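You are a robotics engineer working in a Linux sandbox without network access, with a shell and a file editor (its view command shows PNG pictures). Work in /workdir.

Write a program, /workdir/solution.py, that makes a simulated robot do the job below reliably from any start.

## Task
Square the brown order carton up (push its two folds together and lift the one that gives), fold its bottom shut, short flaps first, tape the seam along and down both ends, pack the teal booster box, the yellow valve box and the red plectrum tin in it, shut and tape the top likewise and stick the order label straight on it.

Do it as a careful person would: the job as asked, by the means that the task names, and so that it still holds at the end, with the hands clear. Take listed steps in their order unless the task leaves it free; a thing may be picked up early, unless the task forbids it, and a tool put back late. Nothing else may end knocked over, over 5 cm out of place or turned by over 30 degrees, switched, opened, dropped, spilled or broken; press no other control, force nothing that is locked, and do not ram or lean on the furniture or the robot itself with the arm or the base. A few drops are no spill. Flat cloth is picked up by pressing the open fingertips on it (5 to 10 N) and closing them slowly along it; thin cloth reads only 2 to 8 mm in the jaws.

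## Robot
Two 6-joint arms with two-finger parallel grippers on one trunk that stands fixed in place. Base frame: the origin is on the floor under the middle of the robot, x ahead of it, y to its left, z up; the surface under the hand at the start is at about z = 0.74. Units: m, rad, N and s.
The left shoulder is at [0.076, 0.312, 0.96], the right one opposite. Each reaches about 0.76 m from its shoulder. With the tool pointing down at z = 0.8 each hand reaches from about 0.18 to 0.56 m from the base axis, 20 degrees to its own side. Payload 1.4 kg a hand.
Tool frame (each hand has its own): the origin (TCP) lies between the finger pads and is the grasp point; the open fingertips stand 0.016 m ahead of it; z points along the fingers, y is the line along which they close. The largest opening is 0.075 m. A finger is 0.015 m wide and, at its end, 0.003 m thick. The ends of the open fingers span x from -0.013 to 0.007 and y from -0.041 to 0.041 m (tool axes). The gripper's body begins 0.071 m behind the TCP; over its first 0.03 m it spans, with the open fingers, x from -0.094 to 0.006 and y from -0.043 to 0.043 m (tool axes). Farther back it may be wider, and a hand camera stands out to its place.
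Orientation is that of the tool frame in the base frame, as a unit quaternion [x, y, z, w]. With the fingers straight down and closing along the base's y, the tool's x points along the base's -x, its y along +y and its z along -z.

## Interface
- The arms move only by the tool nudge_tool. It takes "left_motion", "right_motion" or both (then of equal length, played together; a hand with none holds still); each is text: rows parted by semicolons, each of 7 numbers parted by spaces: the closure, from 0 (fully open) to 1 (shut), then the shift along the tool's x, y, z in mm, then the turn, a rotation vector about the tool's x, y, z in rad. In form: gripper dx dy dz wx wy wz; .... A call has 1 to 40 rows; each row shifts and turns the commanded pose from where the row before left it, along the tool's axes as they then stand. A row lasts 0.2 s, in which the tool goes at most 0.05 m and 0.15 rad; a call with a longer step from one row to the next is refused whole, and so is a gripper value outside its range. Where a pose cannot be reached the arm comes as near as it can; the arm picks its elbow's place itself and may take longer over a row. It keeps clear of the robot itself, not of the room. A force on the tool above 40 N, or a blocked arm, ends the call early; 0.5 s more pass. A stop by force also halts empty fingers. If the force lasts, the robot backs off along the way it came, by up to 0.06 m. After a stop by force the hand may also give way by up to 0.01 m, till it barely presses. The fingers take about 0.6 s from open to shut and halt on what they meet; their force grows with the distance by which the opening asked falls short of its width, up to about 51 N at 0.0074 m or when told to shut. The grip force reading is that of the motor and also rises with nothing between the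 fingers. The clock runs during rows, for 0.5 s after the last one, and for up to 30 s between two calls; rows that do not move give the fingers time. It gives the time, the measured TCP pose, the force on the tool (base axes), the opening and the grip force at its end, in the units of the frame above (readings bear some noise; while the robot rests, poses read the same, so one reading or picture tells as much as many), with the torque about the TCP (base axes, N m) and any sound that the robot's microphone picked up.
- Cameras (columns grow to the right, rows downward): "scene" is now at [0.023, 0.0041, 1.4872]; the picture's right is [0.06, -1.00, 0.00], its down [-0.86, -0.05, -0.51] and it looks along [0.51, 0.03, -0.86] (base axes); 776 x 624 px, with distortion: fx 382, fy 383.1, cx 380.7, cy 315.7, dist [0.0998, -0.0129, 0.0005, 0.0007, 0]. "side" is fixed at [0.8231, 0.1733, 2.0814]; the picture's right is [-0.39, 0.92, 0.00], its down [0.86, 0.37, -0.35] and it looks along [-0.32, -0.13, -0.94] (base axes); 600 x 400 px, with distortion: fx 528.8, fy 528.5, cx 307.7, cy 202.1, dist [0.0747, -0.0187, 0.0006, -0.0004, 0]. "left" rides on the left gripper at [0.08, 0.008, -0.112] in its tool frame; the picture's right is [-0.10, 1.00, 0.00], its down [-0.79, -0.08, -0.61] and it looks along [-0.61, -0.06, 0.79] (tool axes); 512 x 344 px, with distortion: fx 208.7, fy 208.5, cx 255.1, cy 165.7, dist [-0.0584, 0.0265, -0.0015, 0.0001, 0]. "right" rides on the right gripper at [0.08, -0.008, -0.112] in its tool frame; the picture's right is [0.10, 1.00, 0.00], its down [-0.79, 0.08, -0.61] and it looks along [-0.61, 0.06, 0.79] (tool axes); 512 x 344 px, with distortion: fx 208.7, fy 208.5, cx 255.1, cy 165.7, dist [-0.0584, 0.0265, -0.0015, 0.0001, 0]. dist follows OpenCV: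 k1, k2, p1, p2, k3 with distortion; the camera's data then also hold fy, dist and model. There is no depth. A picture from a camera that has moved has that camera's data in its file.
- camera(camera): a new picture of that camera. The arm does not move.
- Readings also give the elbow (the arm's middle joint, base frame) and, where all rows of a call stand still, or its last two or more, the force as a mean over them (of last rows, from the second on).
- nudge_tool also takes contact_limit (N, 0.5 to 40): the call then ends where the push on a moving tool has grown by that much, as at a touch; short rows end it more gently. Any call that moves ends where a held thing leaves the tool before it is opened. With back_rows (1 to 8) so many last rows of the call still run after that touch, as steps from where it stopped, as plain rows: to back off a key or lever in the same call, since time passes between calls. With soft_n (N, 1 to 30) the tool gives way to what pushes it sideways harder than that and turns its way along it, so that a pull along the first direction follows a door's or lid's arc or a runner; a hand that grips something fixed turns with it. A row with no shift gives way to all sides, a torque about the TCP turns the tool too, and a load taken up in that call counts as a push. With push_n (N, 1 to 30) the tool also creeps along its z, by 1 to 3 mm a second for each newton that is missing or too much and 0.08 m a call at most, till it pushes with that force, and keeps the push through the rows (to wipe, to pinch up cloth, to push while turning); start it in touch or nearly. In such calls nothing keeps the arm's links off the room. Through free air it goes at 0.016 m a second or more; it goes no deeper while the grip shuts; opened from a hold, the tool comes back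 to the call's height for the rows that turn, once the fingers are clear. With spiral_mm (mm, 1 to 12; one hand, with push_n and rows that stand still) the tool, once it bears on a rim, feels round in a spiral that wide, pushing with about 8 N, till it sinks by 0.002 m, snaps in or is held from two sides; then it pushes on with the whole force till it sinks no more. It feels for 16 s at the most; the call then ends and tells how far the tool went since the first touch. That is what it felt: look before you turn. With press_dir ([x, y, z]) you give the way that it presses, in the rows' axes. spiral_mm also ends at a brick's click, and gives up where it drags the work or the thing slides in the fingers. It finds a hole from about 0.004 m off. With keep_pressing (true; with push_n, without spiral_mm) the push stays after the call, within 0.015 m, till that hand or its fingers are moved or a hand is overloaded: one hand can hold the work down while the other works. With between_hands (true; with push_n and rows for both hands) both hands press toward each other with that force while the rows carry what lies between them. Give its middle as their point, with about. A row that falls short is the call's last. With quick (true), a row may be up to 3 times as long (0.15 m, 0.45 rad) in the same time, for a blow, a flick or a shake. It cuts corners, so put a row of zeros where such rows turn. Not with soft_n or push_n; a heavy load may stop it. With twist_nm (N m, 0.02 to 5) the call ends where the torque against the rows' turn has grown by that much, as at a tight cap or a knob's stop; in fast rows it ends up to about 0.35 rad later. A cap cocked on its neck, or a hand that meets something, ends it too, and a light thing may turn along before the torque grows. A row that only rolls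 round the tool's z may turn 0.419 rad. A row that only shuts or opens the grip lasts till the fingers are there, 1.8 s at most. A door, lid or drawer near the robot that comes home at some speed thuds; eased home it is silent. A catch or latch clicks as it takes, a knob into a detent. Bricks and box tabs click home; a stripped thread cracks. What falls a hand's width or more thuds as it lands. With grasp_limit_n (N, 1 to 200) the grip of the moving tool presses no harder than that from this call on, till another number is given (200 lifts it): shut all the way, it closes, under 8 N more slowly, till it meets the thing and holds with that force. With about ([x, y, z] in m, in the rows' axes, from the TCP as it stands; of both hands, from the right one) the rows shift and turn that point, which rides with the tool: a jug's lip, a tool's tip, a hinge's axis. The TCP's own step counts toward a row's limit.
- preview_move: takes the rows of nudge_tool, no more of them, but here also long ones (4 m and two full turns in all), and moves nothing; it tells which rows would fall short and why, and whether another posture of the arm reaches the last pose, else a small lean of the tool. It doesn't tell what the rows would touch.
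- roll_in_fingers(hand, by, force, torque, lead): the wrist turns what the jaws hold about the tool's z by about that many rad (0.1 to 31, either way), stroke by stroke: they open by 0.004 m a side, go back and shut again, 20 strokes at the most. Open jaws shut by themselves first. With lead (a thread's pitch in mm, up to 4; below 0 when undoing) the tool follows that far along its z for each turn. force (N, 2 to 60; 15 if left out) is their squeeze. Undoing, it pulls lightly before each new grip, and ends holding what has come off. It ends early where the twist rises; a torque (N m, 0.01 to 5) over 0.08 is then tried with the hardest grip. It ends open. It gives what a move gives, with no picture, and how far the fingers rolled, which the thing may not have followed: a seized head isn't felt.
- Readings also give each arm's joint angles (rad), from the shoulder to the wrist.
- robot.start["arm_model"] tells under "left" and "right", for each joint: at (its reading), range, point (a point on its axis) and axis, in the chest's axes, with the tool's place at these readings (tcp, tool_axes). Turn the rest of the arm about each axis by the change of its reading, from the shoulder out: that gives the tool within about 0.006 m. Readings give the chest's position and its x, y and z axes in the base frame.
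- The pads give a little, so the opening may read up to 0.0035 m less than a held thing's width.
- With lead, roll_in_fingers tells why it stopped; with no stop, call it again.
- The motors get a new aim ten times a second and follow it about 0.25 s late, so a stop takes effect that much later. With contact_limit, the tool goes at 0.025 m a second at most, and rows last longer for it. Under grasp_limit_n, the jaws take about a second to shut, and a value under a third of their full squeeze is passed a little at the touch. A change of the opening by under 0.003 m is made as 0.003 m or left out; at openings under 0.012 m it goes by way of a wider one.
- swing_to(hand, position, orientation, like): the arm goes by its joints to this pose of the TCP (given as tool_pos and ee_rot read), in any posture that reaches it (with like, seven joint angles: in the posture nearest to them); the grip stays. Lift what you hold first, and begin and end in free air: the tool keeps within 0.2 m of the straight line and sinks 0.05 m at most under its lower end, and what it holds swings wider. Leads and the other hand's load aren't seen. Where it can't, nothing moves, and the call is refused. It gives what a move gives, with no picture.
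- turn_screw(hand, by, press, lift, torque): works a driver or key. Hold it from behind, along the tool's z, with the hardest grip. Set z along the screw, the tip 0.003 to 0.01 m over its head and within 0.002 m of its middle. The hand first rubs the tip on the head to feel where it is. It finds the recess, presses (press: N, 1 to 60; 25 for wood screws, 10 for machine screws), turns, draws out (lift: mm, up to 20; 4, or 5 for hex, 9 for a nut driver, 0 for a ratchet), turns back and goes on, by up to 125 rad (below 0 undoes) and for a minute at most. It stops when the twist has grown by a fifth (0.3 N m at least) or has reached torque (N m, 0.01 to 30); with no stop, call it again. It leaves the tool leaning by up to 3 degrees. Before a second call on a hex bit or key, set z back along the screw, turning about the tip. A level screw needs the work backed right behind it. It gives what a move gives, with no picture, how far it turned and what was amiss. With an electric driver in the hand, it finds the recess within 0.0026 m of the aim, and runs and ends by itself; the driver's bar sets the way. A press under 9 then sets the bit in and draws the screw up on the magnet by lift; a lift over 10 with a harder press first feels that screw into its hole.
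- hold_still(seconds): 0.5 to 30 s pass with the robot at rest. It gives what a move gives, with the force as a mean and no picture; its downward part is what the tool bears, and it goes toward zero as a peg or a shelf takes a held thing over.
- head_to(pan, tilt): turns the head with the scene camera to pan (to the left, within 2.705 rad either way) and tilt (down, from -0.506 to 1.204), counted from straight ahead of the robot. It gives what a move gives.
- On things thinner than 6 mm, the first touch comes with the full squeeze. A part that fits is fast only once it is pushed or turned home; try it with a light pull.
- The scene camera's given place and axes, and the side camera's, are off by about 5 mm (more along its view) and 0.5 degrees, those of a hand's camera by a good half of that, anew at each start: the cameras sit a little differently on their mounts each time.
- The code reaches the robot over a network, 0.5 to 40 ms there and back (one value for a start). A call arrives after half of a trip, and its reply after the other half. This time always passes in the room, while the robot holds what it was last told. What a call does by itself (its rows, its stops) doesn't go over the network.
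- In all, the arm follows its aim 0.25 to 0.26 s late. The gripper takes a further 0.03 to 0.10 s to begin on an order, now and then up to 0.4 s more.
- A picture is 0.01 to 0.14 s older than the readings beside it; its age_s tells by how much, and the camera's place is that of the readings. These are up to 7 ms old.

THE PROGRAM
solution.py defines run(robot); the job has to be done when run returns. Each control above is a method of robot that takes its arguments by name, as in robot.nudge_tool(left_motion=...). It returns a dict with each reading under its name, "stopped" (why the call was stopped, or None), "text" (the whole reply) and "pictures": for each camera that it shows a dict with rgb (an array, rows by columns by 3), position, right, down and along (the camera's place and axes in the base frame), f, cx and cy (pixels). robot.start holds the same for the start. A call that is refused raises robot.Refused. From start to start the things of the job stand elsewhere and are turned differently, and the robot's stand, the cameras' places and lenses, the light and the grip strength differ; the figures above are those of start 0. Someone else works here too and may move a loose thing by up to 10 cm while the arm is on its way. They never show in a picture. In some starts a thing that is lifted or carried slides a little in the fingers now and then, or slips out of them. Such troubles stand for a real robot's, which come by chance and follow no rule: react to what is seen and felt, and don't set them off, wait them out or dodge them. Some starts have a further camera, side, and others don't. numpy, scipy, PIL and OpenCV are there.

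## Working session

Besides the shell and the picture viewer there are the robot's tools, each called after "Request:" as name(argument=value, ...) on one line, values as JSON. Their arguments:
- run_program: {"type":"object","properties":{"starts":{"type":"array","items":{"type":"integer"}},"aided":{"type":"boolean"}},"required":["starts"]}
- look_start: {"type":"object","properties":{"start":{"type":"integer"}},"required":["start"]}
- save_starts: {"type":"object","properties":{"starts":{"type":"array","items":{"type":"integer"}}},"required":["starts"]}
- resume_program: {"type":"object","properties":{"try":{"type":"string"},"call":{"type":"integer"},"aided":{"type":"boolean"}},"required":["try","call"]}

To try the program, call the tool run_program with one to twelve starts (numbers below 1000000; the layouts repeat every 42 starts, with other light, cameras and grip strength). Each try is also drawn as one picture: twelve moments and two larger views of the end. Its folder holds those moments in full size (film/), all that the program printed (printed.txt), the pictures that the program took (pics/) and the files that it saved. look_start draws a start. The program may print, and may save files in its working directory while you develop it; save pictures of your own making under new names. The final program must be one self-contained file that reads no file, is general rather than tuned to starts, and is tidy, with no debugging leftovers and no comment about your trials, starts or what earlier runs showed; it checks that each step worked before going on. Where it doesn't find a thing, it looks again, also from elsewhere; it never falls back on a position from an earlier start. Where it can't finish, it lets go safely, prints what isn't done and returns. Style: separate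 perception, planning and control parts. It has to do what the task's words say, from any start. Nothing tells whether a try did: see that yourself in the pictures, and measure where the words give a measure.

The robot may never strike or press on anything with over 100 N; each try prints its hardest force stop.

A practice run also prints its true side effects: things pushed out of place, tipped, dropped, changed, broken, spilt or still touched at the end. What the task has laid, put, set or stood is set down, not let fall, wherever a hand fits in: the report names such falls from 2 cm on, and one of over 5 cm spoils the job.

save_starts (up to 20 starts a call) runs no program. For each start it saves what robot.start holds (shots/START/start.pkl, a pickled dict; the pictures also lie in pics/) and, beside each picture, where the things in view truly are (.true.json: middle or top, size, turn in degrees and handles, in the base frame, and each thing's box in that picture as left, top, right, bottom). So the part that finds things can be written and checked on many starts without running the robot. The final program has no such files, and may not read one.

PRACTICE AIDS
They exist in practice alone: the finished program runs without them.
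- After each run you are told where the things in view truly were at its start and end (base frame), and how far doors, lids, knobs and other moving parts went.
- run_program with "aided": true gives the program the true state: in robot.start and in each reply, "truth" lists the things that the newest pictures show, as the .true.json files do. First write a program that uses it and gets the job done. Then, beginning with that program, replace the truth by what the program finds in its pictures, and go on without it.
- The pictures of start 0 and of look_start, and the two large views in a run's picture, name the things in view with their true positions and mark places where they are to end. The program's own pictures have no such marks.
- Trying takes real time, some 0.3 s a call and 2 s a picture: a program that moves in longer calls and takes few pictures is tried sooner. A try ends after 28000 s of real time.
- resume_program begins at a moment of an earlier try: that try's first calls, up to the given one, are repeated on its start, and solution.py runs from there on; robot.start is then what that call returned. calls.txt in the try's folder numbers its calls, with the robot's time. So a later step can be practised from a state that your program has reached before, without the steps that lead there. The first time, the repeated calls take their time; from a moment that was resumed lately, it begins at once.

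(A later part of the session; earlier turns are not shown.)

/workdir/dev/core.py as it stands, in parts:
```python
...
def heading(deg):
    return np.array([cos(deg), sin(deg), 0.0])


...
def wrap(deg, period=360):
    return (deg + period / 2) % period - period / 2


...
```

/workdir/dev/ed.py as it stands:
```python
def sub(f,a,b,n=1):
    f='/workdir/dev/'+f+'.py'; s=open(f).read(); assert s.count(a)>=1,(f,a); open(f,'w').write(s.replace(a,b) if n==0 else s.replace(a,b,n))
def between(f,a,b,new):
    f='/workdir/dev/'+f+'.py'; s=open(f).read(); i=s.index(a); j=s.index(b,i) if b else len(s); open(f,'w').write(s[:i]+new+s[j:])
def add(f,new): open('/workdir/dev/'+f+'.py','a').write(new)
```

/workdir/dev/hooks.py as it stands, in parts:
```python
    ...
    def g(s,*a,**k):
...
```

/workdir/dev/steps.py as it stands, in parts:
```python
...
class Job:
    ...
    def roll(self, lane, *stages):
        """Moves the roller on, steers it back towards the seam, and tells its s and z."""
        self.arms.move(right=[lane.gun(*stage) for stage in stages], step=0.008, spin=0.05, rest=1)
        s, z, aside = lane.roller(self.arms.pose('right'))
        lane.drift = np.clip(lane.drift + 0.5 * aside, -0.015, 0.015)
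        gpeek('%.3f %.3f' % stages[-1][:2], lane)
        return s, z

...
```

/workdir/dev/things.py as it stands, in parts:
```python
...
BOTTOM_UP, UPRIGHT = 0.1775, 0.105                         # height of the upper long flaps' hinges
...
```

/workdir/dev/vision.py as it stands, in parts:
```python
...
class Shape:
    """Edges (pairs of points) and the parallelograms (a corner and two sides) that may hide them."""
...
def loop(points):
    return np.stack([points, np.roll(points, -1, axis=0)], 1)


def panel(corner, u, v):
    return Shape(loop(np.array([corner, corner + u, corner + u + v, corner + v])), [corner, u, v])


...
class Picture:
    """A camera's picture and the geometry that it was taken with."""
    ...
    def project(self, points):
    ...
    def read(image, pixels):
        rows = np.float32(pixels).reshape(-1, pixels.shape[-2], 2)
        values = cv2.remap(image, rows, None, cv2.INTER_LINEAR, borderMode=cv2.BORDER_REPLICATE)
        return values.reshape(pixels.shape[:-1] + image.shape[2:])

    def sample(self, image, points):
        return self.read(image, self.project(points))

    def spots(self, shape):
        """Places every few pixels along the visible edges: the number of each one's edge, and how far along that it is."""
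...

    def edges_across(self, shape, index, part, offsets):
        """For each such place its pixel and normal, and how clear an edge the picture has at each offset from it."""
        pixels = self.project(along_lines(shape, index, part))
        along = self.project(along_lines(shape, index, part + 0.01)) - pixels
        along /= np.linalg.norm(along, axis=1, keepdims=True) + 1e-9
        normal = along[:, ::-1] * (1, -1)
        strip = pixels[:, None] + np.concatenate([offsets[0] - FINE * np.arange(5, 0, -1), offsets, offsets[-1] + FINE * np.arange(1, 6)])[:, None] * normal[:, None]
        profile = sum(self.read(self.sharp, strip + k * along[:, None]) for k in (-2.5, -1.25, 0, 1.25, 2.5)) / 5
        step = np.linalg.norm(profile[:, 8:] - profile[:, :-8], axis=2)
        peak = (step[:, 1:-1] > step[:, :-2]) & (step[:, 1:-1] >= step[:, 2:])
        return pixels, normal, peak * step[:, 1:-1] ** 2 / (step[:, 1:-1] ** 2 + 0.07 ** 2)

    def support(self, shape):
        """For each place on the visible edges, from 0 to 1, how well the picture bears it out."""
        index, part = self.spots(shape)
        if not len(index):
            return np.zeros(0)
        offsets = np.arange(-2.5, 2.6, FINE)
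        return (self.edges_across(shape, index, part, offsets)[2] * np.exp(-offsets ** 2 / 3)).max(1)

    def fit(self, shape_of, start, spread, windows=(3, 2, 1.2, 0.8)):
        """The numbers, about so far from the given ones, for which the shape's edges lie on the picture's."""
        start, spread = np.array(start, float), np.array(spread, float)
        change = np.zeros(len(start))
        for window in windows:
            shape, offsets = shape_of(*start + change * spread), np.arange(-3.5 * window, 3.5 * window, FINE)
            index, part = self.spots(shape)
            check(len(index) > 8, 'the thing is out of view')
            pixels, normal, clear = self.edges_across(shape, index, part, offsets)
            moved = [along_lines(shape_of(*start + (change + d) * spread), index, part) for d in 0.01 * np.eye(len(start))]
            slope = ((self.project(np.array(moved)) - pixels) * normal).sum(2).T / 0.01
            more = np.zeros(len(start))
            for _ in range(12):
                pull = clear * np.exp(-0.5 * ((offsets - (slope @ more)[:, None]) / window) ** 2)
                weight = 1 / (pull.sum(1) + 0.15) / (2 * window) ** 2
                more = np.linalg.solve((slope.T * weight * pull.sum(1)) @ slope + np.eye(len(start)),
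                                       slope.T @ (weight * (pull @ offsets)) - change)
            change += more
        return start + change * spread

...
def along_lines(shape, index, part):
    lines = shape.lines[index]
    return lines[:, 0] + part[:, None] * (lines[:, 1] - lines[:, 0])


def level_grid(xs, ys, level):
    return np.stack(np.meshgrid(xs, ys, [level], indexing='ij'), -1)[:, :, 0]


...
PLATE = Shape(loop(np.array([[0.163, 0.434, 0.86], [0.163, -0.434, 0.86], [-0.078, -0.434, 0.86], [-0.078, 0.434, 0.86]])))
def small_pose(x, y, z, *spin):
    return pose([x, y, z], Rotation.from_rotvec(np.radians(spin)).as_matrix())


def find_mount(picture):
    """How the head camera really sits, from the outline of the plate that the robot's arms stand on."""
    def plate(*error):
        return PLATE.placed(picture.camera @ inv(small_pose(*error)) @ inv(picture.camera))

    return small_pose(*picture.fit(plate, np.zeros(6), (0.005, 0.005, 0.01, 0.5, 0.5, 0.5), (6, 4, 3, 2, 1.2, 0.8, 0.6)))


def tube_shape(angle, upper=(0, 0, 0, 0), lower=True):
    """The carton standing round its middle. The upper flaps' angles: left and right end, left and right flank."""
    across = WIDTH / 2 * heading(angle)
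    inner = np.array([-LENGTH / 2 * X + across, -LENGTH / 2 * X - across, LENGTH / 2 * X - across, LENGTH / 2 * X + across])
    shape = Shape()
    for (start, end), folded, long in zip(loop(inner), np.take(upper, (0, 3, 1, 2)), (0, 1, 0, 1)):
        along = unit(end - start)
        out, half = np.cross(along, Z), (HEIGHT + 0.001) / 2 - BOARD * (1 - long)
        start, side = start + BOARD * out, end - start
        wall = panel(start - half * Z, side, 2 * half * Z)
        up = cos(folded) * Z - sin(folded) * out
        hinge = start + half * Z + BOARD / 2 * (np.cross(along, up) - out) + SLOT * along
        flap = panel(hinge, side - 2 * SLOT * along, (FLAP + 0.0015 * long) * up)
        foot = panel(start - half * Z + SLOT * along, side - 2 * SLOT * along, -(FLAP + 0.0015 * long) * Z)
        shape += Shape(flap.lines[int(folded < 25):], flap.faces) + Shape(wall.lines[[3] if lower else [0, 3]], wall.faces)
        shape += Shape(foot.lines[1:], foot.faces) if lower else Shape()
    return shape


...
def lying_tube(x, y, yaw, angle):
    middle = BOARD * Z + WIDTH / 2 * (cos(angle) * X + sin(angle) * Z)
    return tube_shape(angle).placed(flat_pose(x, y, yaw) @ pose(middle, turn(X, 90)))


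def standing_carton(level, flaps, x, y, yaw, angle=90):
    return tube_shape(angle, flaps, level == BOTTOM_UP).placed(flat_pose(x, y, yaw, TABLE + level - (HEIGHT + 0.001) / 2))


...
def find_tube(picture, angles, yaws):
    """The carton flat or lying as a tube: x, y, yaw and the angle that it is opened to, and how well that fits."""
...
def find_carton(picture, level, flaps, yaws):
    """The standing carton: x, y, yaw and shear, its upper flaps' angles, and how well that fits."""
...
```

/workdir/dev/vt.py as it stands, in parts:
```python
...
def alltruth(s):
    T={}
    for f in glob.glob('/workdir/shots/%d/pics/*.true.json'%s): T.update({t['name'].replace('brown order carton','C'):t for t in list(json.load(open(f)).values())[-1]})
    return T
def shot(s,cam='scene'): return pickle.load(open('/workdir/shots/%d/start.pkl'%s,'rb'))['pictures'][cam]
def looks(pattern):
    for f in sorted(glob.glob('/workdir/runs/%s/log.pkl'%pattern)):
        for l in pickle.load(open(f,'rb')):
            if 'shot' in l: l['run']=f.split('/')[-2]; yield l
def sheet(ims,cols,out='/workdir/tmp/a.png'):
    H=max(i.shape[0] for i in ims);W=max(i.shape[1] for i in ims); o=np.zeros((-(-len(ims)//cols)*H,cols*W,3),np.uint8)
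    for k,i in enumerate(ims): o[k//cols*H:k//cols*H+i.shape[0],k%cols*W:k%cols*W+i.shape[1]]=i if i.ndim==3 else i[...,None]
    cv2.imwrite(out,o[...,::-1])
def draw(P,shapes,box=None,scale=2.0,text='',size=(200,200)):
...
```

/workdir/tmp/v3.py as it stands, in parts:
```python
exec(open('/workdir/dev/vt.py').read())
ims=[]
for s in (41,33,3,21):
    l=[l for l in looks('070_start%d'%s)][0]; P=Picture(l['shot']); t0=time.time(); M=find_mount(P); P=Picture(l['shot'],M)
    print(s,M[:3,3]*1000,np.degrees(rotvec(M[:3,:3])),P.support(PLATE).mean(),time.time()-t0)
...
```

View /workdir/tmp/a.png

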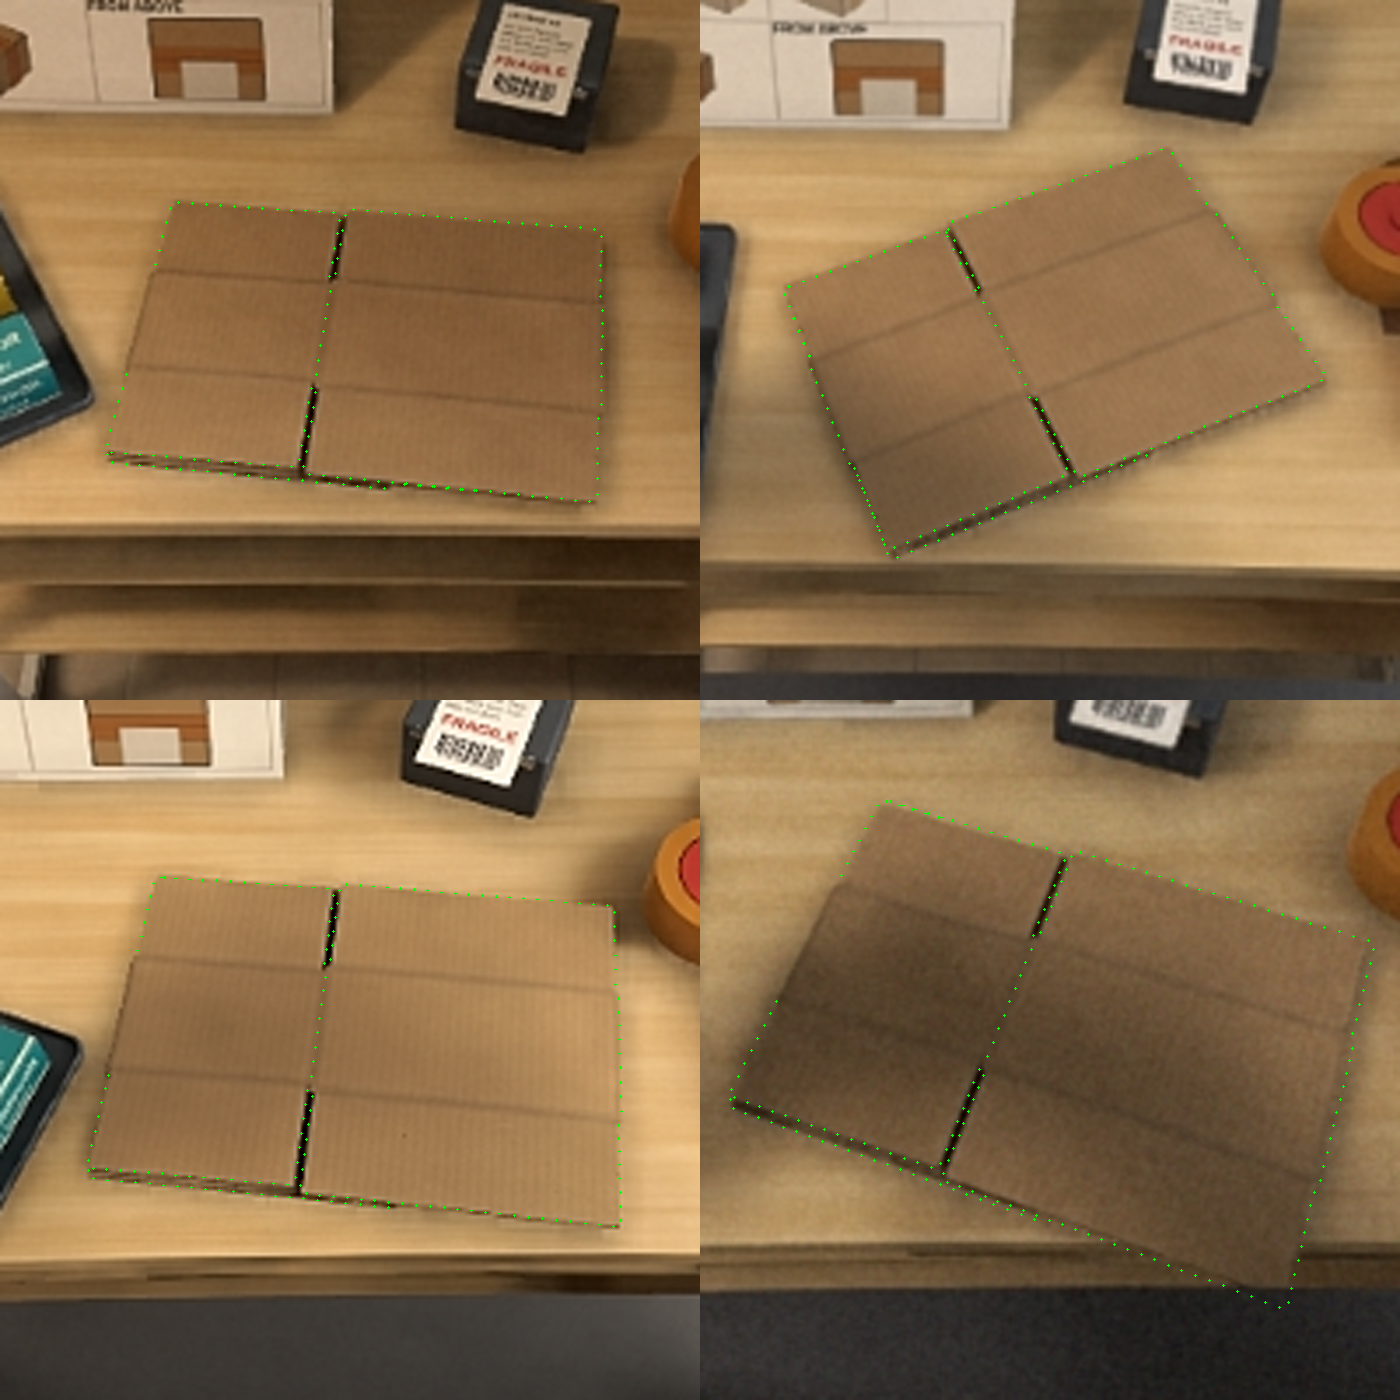

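```bash
cd /workdir && cat > tmp/v4.py <<'E'
exec(open('/workdir/dev/vt.py').read())
ims=[]
for s in (41,33,3,21):
    l=[l for l in looks('070_start%d'%s)][0]; P=Picture(l['shot']); M=find_mount(P); P=Picture(l['shot'],M)
    offs=np.arange(-3,3.1,FINE)
    for k in range(4):
        sh=Shape(PLATE.lines[k]); i,p=P.spots(sh)
        if not len(i): continue
        px,n,c=P.edges_across(sh,i,p,offs); o=np.where(c.max(1)>.6,offs[(c*np.exp(-offs**2/20)).argmax(1)],np.nan)
        print(s,k,np.array([np.nanmedian(a) if (~np.isnan(a)).any() else np.nan for a in np.array_split(o,10)]))
    ims.append(draw(P,[PLATE],box=(0,380,776,624),scale=2))
sheet(ims[2:],1)
E
python3 tmp/v4.py
```

```text
41 0 [ 0.     0.    -0.25   0.    -0.375 -0.375  0.     0.125 -0.125  0.   ]
41 1 [ 0.875  0.25   0.     2.25  -0.25     nan    nan    nan  1.25     nan]
41 2 [-0.25  0.    0.    0.    0.25 -0.25  0.   -0.25  0.    0.25]
41 3 [0.125 0.    0.      nan 0.      nan   nan 0.25  0.25  0.25 ]
33 0 [-0.5  -0.5  -0.5  -0.75 -0.75 -0.5  -0.75 -0.25 -0.25  0.  ]
33 1 [ 1.75   1.25   1.875    nan -0.625 -2.75   0.25   0.75   1.125  0.375]
33 2 [ 0.25  0.   -0.5  -0.25 -0.75 -0.75 -0.25 -0.25 -0.25  0.  ]
33 3 [ 0.375  0.5    0.5   -2.25  -1.       nan    nan  0.75     nan    nan]
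3 0 [-0.25   0.    -0.125 -0.5   -0.5   -0.25   0.     0.    -0.25   0.25 ]
3 1 [ 0.     1.5    1.625    nan -0.125    nan    nan  0.    -2.25   0.125]
3 2 [ 0.    0.    0.    0.   -0.25 -0.25 -0.25 -0.25 -0.25  0.  ]
3 3 [0.   0.   0.   0.25  nan  nan  nan 0.5  0.5  0.5 ]
21 0 [ 0.     0.25  -1.25  -1.25  -0.5   -1.    -0.25   0.25   0.5   -0.125]
21 1 [ 0.25 -0.75 -0.25   nan -1.   -1.25 -3.     nan -0.25  0.  ]
21 2 [   nan    nan -1.75   1.125  0.625  1.     0.875    nan    nan    nan]
21 3 [ 0.    0.    0.     nan   nan   nan -1.75  0.    0.   -0.25]
```

View /workdir/tmp/a.png

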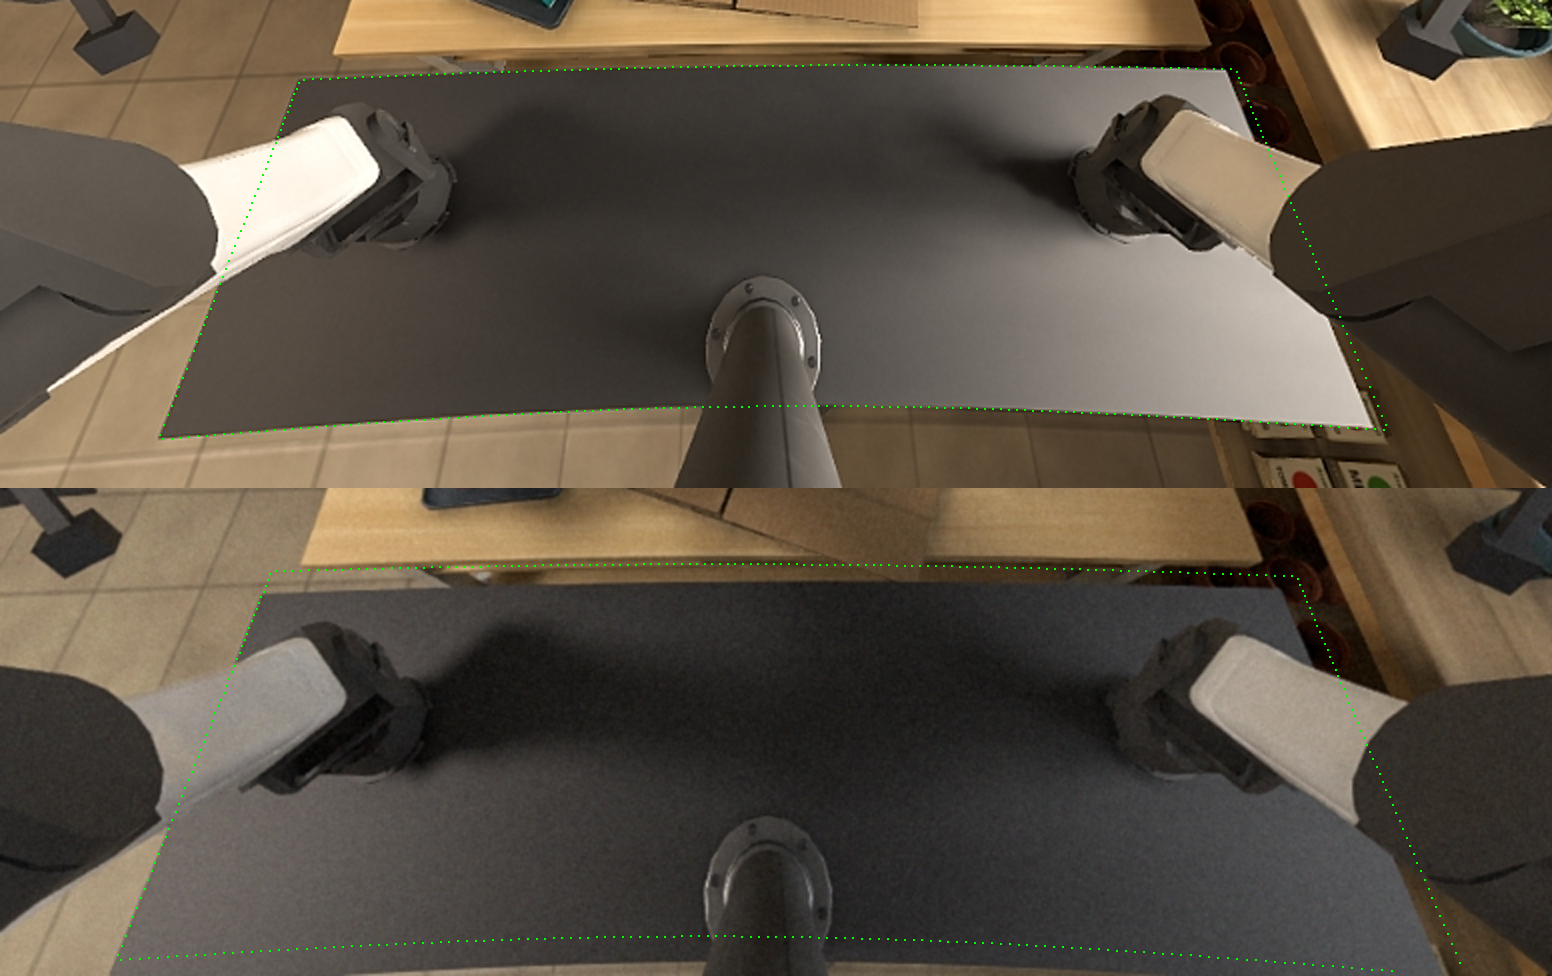

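```bash
cd /workdir && cat > tmp/e.py <<'E'
exec(open('/workdir/dev/ed.py').read())
between('vision','    def edges_across(self','    def support(self','''    def edges_across(self, shape, index, part, offsets, likeness=None):
        """For each such place its pixel and normal, and how clear an edge the picture has at each offset from it.
        With a likeness, only edges count at which that changes too."""
        pixels = self.project(along_lines(shape, index, part))
        along = self.project(along_lines(shape, index, part + 0.01)) - pixels
        along /= np.linalg.norm(along, axis=1, keepdims=True) + 1e-9
        normal = along[:, ::-1] * (1, -1)

        def across(image, shift):
            strip = pixels[:, None] + (offsets[:, None] + shift) * normal[:, None]
            return sum(self.read(image, strip + k * along[:, None]) for k in (-2.5, -1.25, 0, 1.25, 2.5)) / 5

        step = np.linalg.norm(across(self.sharp, 1) - across(self.sharp, -1), axis=2)
        peak = (step > np.roll(step, 1, axis=1)) & (step >= np.roll(step, -1, axis=1))
        peak[:, [0, -1]] = False
        border = 1 if likeness is None else abs(across(likeness, 2) - across(likeness, -2)) / 2
        return pixels, normal, peak * border * step ** 2 / (step ** 2 + 0.07 ** 2)

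''')
sub('vision','def fit(self, shape_of, start, spread, windows=(3, 2, 1.2, 0.8)):','def fit(self, shape_of, start, spread, windows=(3, 2, 1.2, 0.8), likeness=None):')
sub('vision','self.edges_across(shape, index, part, offsets)\n            moved','self.edges_across(shape, index, part, offsets, likeness)\n            moved')
between('vision','    return small_pose(*picture.fit(plate','def tube_shape','''    middle = level_grid(np.arange(0.02, 0.13, 0.01), np.arange(-0.15, 0.15, 0.01), 0.86).reshape(-1, 3)
    grey = np.median(picture.sample(picture.soft, middle), axis=0)[1:]
    slope = np.linalg.norm(np.dstack(np.gradient(picture.soft, axis=(0, 1))), axis=2)
    _, regions = cv2.connectedComponents(np.uint8((slope < 0.04) & (np.linalg.norm(picture.soft[..., 1:] - grey, axis=2) < 0.17)))
    own = np.bincount(regions[tuple(picture.project(middle).astype(int).T[::-1])], minlength=2)[1:].argmax() + 1
    likeness = 2 * cv2.morphologyEx(cv2.dilate(np.float32(regions == own), np.ones((3, 3))), cv2.MORPH_CLOSE, np.ones((5, 5))) - 1
    return small_pose(*picture.fit(plate, np.zeros(6), (0.005, 0.005, 0.01, 0.5, 0.5, 0.5), (8, 5, 3, 2, 1.2, 0.8, 0.6), likeness))


''')
E
python3 tmp/e.py; python3 tmp/v3.py;  python3 tmp/v4.py
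```

```text
41 [ 0.808 -3.27   4.016] [-0.43  -0.044 -0.05 ] 0.7813095642200685 0.2684948444366455
    [1.563 0.26 ] -0.13921176292977577 1.8991735859851275 0.8146169994070833 0.4983348846435547
    uncalibrated [5.205 0.39 ] -0.11626857585245887
33 [ 4.414 -6.784 -5.869] [-0.219 -0.291 -0.193] 0.8003170973828514 0.2284073829650879
    [1.726 2.036] 0.1897591852576852 2.0700594498949347 0.7424970386077488 0.4529595375061035
    uncalibrated [-2.43   3.998] -0.9740178730255167
3 [ 5.26  -1.74  -4.292] [-0.937 -0.117  0.755] 0.7805731744584512 0.245866060256958
    [1.208 0.346] 0.44498807906938964 1.9829079198158392 0.8260627707587095 0.4770622253417969
    uncalibrated [13.594  3.068] 1.285031389495174
21 [ 2.757 -3.943  4.385] [-0.255 -0.519  0.431] 0.7640670070400756 0.22216320037841797
    [2.117 1.042] 0.29346748054612704 1.9296090333835532 0.7740960950548207 0.42981719970703125
    uncalibrated [ 0.565 -4.24 ] 0.5957398416904738
41 0 [0.5  0.5  0.25 0.5  0.25 0.25 0.75 0.75 0.5  0.75]
41 1 [-0.5   -0.5   -0.25     nan    nan -0.625    nan    nan -0.75  -0.5  ]
41 2 [0.25 0.25 0.25 0.25 0.5  0.   0.   0.25 0.25 0.25]
41 3 [-0.5 -0.5 -0.5  nan  0.   nan  nan -0.5 -0.5 -0.5]
33 0 [0.375 0.25  0.25  0.    0.    0.25  0.    0.5   0.5   0.5  ]
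33 1 [ 0.25  -0.25   1.25     nan -0.25     nan -0.875 -0.5   -0.125 -0.625]
33 2 [ 0.5   0.5   0.    0.   -0.25 -0.25  0.    0.    0.25  0.25]
33 3 [-0.25  -0.25  -0.25   0.25     nan    nan    nan  0.375 -0.25  -0.5  ]
3 0 [0.25  0.25  0.375 0.125 0.125 0.5   0.75  1.    0.75  1.25 ]
3 1 [-0.5   0.    0.     nan  0.5    nan   nan -0.75 -0.5  -0.75]
3 2 [0.25 0.25 0.25 0.25 0.   0.   0.   0.   0.25 0.25]
3 3 [-0.25  -0.25  -0.25  -0.25     nan    nan    nan  0.    -0.25  -0.375]
21 0 [ 0.25   0.     0.25   0.25  -0.25   0.5    0.     0.5    0.875  1.25 ]
21 1 [ 0.     0.25   0.75     nan    nan  0.5      nan -0.375 -0.25  -1.   ]
21 2 [ 0.25   0.25   0.25   0.375  0.375 -0.5    0.125  0.125  0.     0.125]
21 3 [ 0.   -0.25 -0.25   nan   nan   nan   nan -0.25 -0.25 -0.25]
```

```bash
cd /workdir && cat > tmp/e.py <<'E'
exec(open('/workdir/dev/ed.py').read())
sub('vision','''        step = np.linalg.norm(across(self.sharp, 1) - across(self.sharp, -1), axis=2)
        peak = (step > np.roll(step, 1, axis=1)) & (step >= np.roll(step, -1, axis=1))
''','''        before, after = across(self.sharp, -1), across(self.sharp, 1)
        step = np.linalg.norm(after - before, axis=2)
        plain = step * (np.exp(before[..., 0]) + np.exp(after[..., 0]))
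        peak = (plain > np.roll(plain, 1, axis=1)) & (plain >= np.roll(plain, -1, axis=1))
''')
E
python3 tmp/e.py; cat > tmp/v5.py <<'E'
exec(open('/workdir/dev/vt.py').read())
src=open('/workdir/dev/vision.py').read(); f=src[src.index('def find_mount'):src.index('def tube_shape')]
f=f.replace('def find_mount','def free_mount').replace('def plate(*error):','def plate(a,b,c,*error):').replace('return PLATE.placed','return Shape(loop(np.array([[a,c,.86],[a,-c,.86],[b,-c,.86],[b,c,.86]]))).placed').replace('small_pose(*picture.fit(plate, np.zeros(6), (','(picture.fit(plate, [*D,0,0,0,0,0,0], (.01,.01,.01,')
exec(f); D=[.163,-.078,.434]
R=[]
S=[shot(s) for s in range(44)]+[[l for l in looks('070_start%d'%s)][0]['shot'] for s in (41,33,3,21)]
for sh in S:
    P=Picture(sh); n=free_mount(P); vis=[len(P.spots(Shape(PLATE.lines[k]))[0]) for k in range(4)]
    R.append([*n,vis[2]])
R=np.array(R); g=R[:,-1]>100; print(g.sum()); print(np.median(R[g],0)*1000, R[g].std(0)*1000); print(np.sort((R[g,0]-R[g,1])/R[g,2]))
E
python3 tmp/v5.py
```

```text
Traceback (most recent call last):
  File "/workdir/tmp/v5.py", line 8, in <module>
    P=Picture(sh); n=free_mount(P); vis=[len(P.spots(Shape(PLATE.lines[k]))[0]) for k in range(4)]
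                     ~~~~~~~~~~^^^
  File "<string>", line 10, in free_mount
IndexError: index 657 is out of bounds for axis 0 with size 624
```

```bash
cd /workdir && cat > tmp/e.py <<'E'
exec(open('/workdir/dev/ed.py').read())
sub('vision',"own = np.bincount(regions[tuple(picture.project(middle).astype(int).T[::-1])], minlength=2)[1:].argmax() + 1","own = np.median(picture.sample(np.float32(regions), middle))")
E
python3 tmp/e.py; sed -i 's/^    P=Picture(sh); n=free_mount(P); vis=\(.*\)$/    P=Picture(sh); vis=\1\n    if vis[2]<100: continue\n    n=free_mount(P)/' tmp/v5.py; python3 tmp/v5.py
```

```text
16
[   163.018    -79.036    431.707      1.134      0.002     -0.961    -56.231   -192.062     -9.762 128500.   ] [    2.236     2.355     2.052     1.823     0.958     2.765   228.955   192.489   348.789 14817.642]
[0.558 0.558 0.558 0.558 0.558 0.558 0.558 0.558 0.558 0.558 0.558 0.559 0.559 0.559 0.559 0.56 ]
```

```bash
cd /workdir && cat > tmp/e.py <<'E'
exec(open('/workdir/dev/ed.py').read())
between('vision','PLATE = ','\n\n\ndef small_pose',"PLATE = panel(np.array([-0.079, -0.432, 0.86]), 0.241 * X, 0.864 * Y)")
E
python3 tmp/e.py; cat > tmp/v6.py <<'E'
exec(open('/workdir/dev/vt.py').read())
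E=[]
for s in range(44):
    P=Picture(shot(s)); c=alltruth(s)['C']
    vis=len(P.spots(Shape(PLATE.lines[3]))[0])
    try: M=find_mount(P); P=Picture(shot(s),M); n,sup=find_tube(P,[2],(-135,-44,8))
    except Exception as e: print(s,e); continue
    e=[*(n[:2]-c['centre'][:2])*1000,n[2]-c['yaw'],vis,sup.mean(),P.support(PLATE).mean()]; E.append(e); print(s,np.array(e))
E=np.array(E); g=(E[:,3]>100)&(abs(E[:,:2]).max(1)<8); print(E[g].mean(0),E[g].std(0))
E
python3 tmp/v6.py | cut -c1-80; python3 tmp/v3.py
```

```text
0 [0.66  0.788 0.486 0.    0.684 0.786]
1 [ 0.473 -1.089  0.224 87.     0.728  0.796]
2 [ -0.982   1.573  -0.276 117.      0.684   0.806]
3 [ 0.465 -0.321  0.475  0.     0.704  0.764]
4 [-0.013 -0.362 -0.261  0.     0.787  0.788]
5 [ 0.067  0.468 -0.007 84.     0.765  0.817]
6 [  0.107  -0.161   0.128 117.      0.78    0.827]
7 [ 0.456 -0.023  0.5   95.     0.708  0.793]
8 [-1.061  0.75   0.191 93.     0.8    0.831]
9 [  0.5    -0.447  -0.032 128.      0.808   0.819]
10 [ -1.095   2.047   0.438 147.      0.71    0.826]
11 [-1.044  1.541  0.407  0.     0.791  0.779]
12 [-0.916  1.619 -0.821 60.     0.615  0.816]
13 [ -57.037 -251.162  -35.862   71.       0.352    0.834]
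14 [-0.166  1.006 -0.041  3.     0.779  0.787]
15 [ 0.605  0.63  -0.156  0.     0.818  0.701]
16 [-1.606  4.713 -0.287  0.     0.708  0.739]
17 [ -0.068   0.96    0.315 121.      0.682   0.852]
18 [-0.923 45.428 -1.001  0.     0.554  0.766]
19 [-1.61   1.93  -0.878  0.     0.72   0.691]
20 [-0.215  0.183  0.159  0.     0.718  0.761]
21 [  0.681   0.623   0.299 108.      0.747   0.807]
22 [ -0.92    2.796   0.414 127.      0.709   0.839]
23 [ -2.247   0.342   0.002 148.      0.793   0.825]
24 [ 0.918  0.998  0.575 18.     0.747  0.817]
25 [ -1.11    2.271   0.353 136.      0.743   0.819]
26 [ 0.257  1.292  0.54  76.     0.795  0.774]
27 [-0.171 -0.275 -0.143  0.     0.764  0.781]
28 [ -1.24    0.79   -1.472 119.      0.692   0.827]
29 [  0.081   1.142   0.411 127.      0.745   0.813]
30 [ 0.37  -0.335 -0.064 92.     0.676  0.816]
31 [-1.254 60.66   0.756  8.     0.556  0.798]
32 [-2.323  2.682  0.728 18.     0.735  0.739]
33 [ 0.635  1.778  0.24  89.     0.727  0.793]
34 [ 1.139  0.993  0.382 70.     0.779  0.812]
35 [-0.277  1.355 -0.136 64.     0.697  0.814]
36 [ 0.114  0.447  0.055 99.     0.701  0.815]
37 [-0.279  0.883 -0.385  0.     0.789  0.757]
38 [ 1.235 -0.536 -0.314 91.     0.71   0.783]
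39 [-0.595  0.682  0.074 68.     0.751  0.828]
40 [ -0.781   0.033  -0.239 140.      0.745   0.822]
41 [ 2.848 41.873 -1.278  8.     0.472  0.765]
42 [ 0.262 -0.15   0.373 76.     0.765  0.823]
43 [  40.834 -163.606  -13.523    6.       0.4      0.735]
[ -0.59    0.997   0.028 127.917   0.736   0.823] [ 0.817  0.97   0.513 12.052  
41 [-0.669 -0.305  4.223] [-0.315  0.061 -0.108] 0.8180241064685883 0.18173646926879883
    [0.033 0.15 ] -0.015912545146051116 1.964139557909388 0.8132703053494614 0.3546934127807617
    uncalibrated [5.179 0.453] -0.021775367206473106
33 [ 3.252 -3.545 -5.411] [-0.09  -0.209 -0.245] 0.8226548542913392 0.23067212104797363
    [0.202 2.278] 0.2057211793161855 2.135615469663946 0.7370872918809831 0.40938663482666016
    uncalibrated [-2.543  4.211] -1.0361988304733813
3 [ 5.256  1.81  -3.974] [-0.786 -0.086  0.764] 0.8168867773939169 0.15897274017333984
    [-0.17   0.034] 0.4649390969796059 1.9854046429482541 0.8220373664066579 0.3086826801300049
    uncalibrated [13.575  3.103] 1.2737149508652692
21 [ 2.621 -0.986  5.382] [-0.17  -0.487  0.437] 0.7955562874770667 0.2344067096710205
    [0.496 0.605] 0.27628692278457834 1.9040608137600938 0.7653968748392924 0.4792354106903076
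    uncalibrated [ 0.57  -4.093] 0.6169073574199473
```

```bash
cd /workdir && cat > tmp/v7.py <<'E'
exec(open('/workdir/dev/vt.py').read())
ims=[]; M={}; last=None
for l in looks(sys.argv[1]):
    if l['shot']['rgb'].shape[0]<600: continue
    if l['run'] not in M: M[l['run']]=find_mount(Picture(l['shot'])); known={}
    T=l['truth']; known.update(l.get('known',{})); known.update({k:v['now'] for k,v in T.items() if 'now' in v}); c=T.get('C')
    if not c or (l['run'],l['t'])==last or l.get('what','carton') not in('carton','tube','blank'): continue
    last=(l['run'],l['t']); P=Picture(l['shot'],M[l['run']]); t0=time.time()
    if c['tilt']<10:
        n,sup=find_tube(P,[2,45,90],(-135,-44,8)); sh=lying_tube(*n)
        print(l['run'],l['tag'][:12],l['t'],((n[:2]-c['centre'][:2])*1000).round(1),'%.1f'%(n[2]-c['yaw']),'a %.0f/%s'%(n[3],known.get('C left wall')),'sup %.2f'%sup.mean(),'%.1fs'%(time.time()-t0))
    elif c['tilt']>80:
        level=BOTTOM_UP if c['centre'][2]>.83 else UPRIGHT; end='bottom' if level==BOTTOM_UP else 'top'
        yaw=c['yaw']; fl=[known.get('C %s %s flap'%(w,end),0) for w in ('left','right','back','front')]
        flip=abs(wrap(yaw+45))>90
        if flip: yaw=wrap(yaw+180); fl=[fl[1],fl[0],fl[3],fl[2]]
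        a=known.get('C left wall',90); mid=np.array(c['centre'])+(1 if level==BOTTOM_UP else -1)*(.075*heading(c['yaw']+(a if level==BOTTOM_UP else 180-a))+.0018*heading(c['yaw']+90))
        if level==UPRIGHT: mid=np.array(c['centre'])+.075*heading(c['yaw']-a)+.0018*heading(c['yaw']-90); fl=[fl[0],fl[1],fl[3],fl[2]]
        guess=[95*(f>45) for f in fl[:2]]+[0 if f<25 else 53 if f<75 else 90 for f in fl[2:]]
        if len(sys.argv)>2: guess=eval(sys.argv[2])
        n,f,sup=find_carton(P,level,guess,(yaw-33,yaw+30,8)); sh=standing_carton(level,f,*n)
        print(l['run'],l['tag'][:12],l['t'],((n[:2]-mid[:2])*1000).round(1),'%.1f'%(n[2]-yaw),'a %.0f/%s'%(n[3],a),f,np.array(fl),'sup %.2f'%sup.mean(),'%.1fs'%(time.time()-t0))
    else: continue
    ims.append(draw(P,[sh],scale=1.9,text='%s %.0f'%(l['run'],l['t']),size=(200,200)))
pickle.dump(ims,open('/workdir/tmp/ims.pkl','wb')); sheet(ims[:16],4)
E
python3 tmp/v7.py '066*'
```

```text
066_start21 0:survey 3.9 [0.7 0.5] 0.3 a 2/None sup 0.78 0.7s
066_start21 1:straighten 19.9 [ 0.2 -0.6] -0.1 a 2/None sup 0.77 0.6s
066_start21 2:square_up 67.5 [0.2 4.8] 0.3 a 90/92.0 sup 0.84 0.5s
066_start21 3:stand_up 92.0 [ 2.7 -0.1] -0.3 a 88/87.9 [ 0.  0. -3.  0.] [ 0.  -0.   0.   0.1] sup 0.83 0.9s
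066_start21 4:fold_short 120.0 [2.8 1.6] 0.7 a 87/87.9 [102.  87.  -3.   0.] [97.4 -0.   0.   0.1] sup 0.81 1.6s
066_start21 5:fold_long_ 139.7 [2.6 1.5] -0.3 a 87/87.4 [ 96. 105.  -6.   0.] [97.3 -0.  -6.9  0.1] sup 0.77 1.5s
066_start21 5:fold_long_ 177.5 [0.6 2.1] 0.5 a 87/87.4 [96.  3.  0. 48.] [97.3 -0.  -3.7  0.1] sup 0.71 1.7s
066_start21 5:fold_long_ 216.2 [0.3 1.1] 0.2 a 92/92.2 [84.  6. 54. 54.] [97.2 -0.  53.1  0.1] sup 0.73 1.7s
066_start21 6:tape 235.1 [-0.   1.7] 0.3 a 92/92.2 [93.  6. 54. 51.] [97.2 -0.  53.1  0.1] sup 0.75 1.7s
066_start21 6:tape 317.5 [-2.1  1.3] 0.6 a 92/92.1 [108.  33.  66.  81.] [97.2 -0.  53.1  0.1] sup 0.69 1.7s
066_start21 7:turn_over 349.4 [1.6 0.9] -0.2 a 88/92.1 [0. 0. 3. 0.] [ 0.  -0.   0.7  0. ] sup 0.80 1.4s
066_start21 8:pack 366.3 [-0.   2.2] -0.1 a 88/92.1 [3. 0. 3. 0.] [ 0.  -0.   0.7  0. ] sup 0.81 1.5s
066_start21 8:pack 382.8 [1.5 1.4] -0.2 a 88/92.1 [0. 0. 3. 0.] [ 0.  -0.   0.7  0. ] sup 0.79 1.5s
066_start21 8:pack 399.5 [0.8 1.9] -0.1 a 88/92.1 [0. 0. 3. 0.] [ 0.  -0.   0.7  0. ] sup 0.79 1.4s
066_start21 8:pack 426.9 [0.8 1.7] -0.2 a 88/92.1 [0. 0. 3. 0.] [ 0.  -0.   0.7  0. ] sup 0.81 1.4s
066_start21 8:pack 457.3 [0.4 2.2] 0.3 a 88/92.1 [0. 0. 3. 0.] [ 0.  -0.   0.7  0. ] sup 0.78 1.4s
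066_start21 8:pack 486.2 [1.1 0.3] -0.8 a 88/92.1 [0. 0. 6. 0.] [ 0. -0.  6.  0.] sup 0.78 1.4s
066_start21 9:fold_short 508.5 [1.6 0.1] -0.2 a 88/92.1 [3. 0. 9. 0.] [ 0. -0.  6.  1.] sup 0.82 1.4s
066_start21 9:fold_short 527.9 [-0.3 -1. ] -0.5 a 88/92.1 [0. 0. 6. 0.] [ 0.  -0.   6.   1.2] sup 0.83 1.1s
066_start21 9:fold_short 546.8 [1.1 0.4] -0.2 a 88/92.1 [0. 0. 9. 0.] [ 0.  -0.   6.   1.2] sup 0.83 0.9s
066_start21 9:fold_short 580.0 [ 1.4 -0.7] -0.6 a 88/92.1 [0. 0. 9. 0.] [ 1.5 -0.8  6.   1.2] sup 0.81 0.9s
066_start21 10:fold_long 598.3 [0.4 1. ] -0.1 a 88/92.1 [3. 0. 9. 0.] [ 1.3 -0.8  6.3  1.2] sup 0.80 1.0s
066_start21 10:fold_long 639.9 [-0.6  1. ] 0.1 a 88/92.1 [3. 0. 9. 0.] [ 1.3 -0.8  7.6  1.2] sup 0.77 0.9s
066_start21 10:fold_long 680.3 [-4.3 -2.9] 1.2 a 88/92.1 [ 3.  0. 54.  6.] [ 1.3 -0.8 57.4  1.2] sup 0.70 1.1s
066_start3 0:survey 5.4 [-0.3  0.1] 0.4 a 2/None sup 0.82 0.6s
066_start3 2:square_up 52.0 [5.2 3.4] -1.7 a 2/2.0 sup 0.71 0.6s
066_start33 0:survey 4.6 [0.8 0.6] 0.4 a 2/None sup 0.75 0.6s
066_start33 1:straighten 21.0 [-0.1  0.2] 0.3 a 2/None sup 0.78 0.6s
066_start33 2:square_up 67.7 [-0.9  2. ] -0.4 a 91/92.2 sup 0.84 0.6s
066_start33 3:stand_up 90.0 [ 1.7 -1.6] -0.5 a 88/87.5 [ 0.  0. -3.  0.] [ 0.  -0.   0.   0.1] sup 0.88 1.6s
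066_start33 4:fold_short 122.0 [ 2. -1.] 0.1 a 88/87.5 [102. 102.  -3.   0.] [97.8 96.8  0.   0.1] sup 0.83 1.2s
066_start33 5:fold_long_ 143.0 [-0.6  0.6] -0.2 a 88/87.4 [96. 99. -6.  0.] [97.8 96.8  0.  -0. ] sup 0.80 1.6s
066_start33 5:fold_long_ 160.3 [1.2 0.2] -0.6 a 88/87.4 [96. 99. -6. -3.] [97.6 96.8  0.  -1.1] sup 0.80 1.3s
066_start33 5:fold_long_ 197.8 [0.7 1. ] 0.3 a 87/87.5 [96. 99. -3. 51.] [97.6 96.8  0.  53.1] sup 0.74 1.5s
066_start33 5:fold_long_ 235.6 [0.5 1.8] 0.3 a 87/87.4 [ 96. 105.  57.  48.] [97.6 96.8  0.  52.8] sup 0.71 1.7s
066_start33 6:tape 255.0 [0.7 1.9] 0.5 a 87/87.4 [ 96. 102.  57.  48.] [97.6 96.8  0.  52.8] sup 0.71 1.5s
066_start33 6:tape 333.4 [0.8 0.9] -0.1 a 88/87.4 [96. 96. 90. 90.] [97.6 96.8  0.  90.4] sup 0.66 1.3s
066_start33 7:turn_over 367.5 [125.6  33.1] -28.4 a 91/87.4 [99. 57. -6. 84.] [96.  96.8  0.  90.2] sup 0.30 1.5s
```

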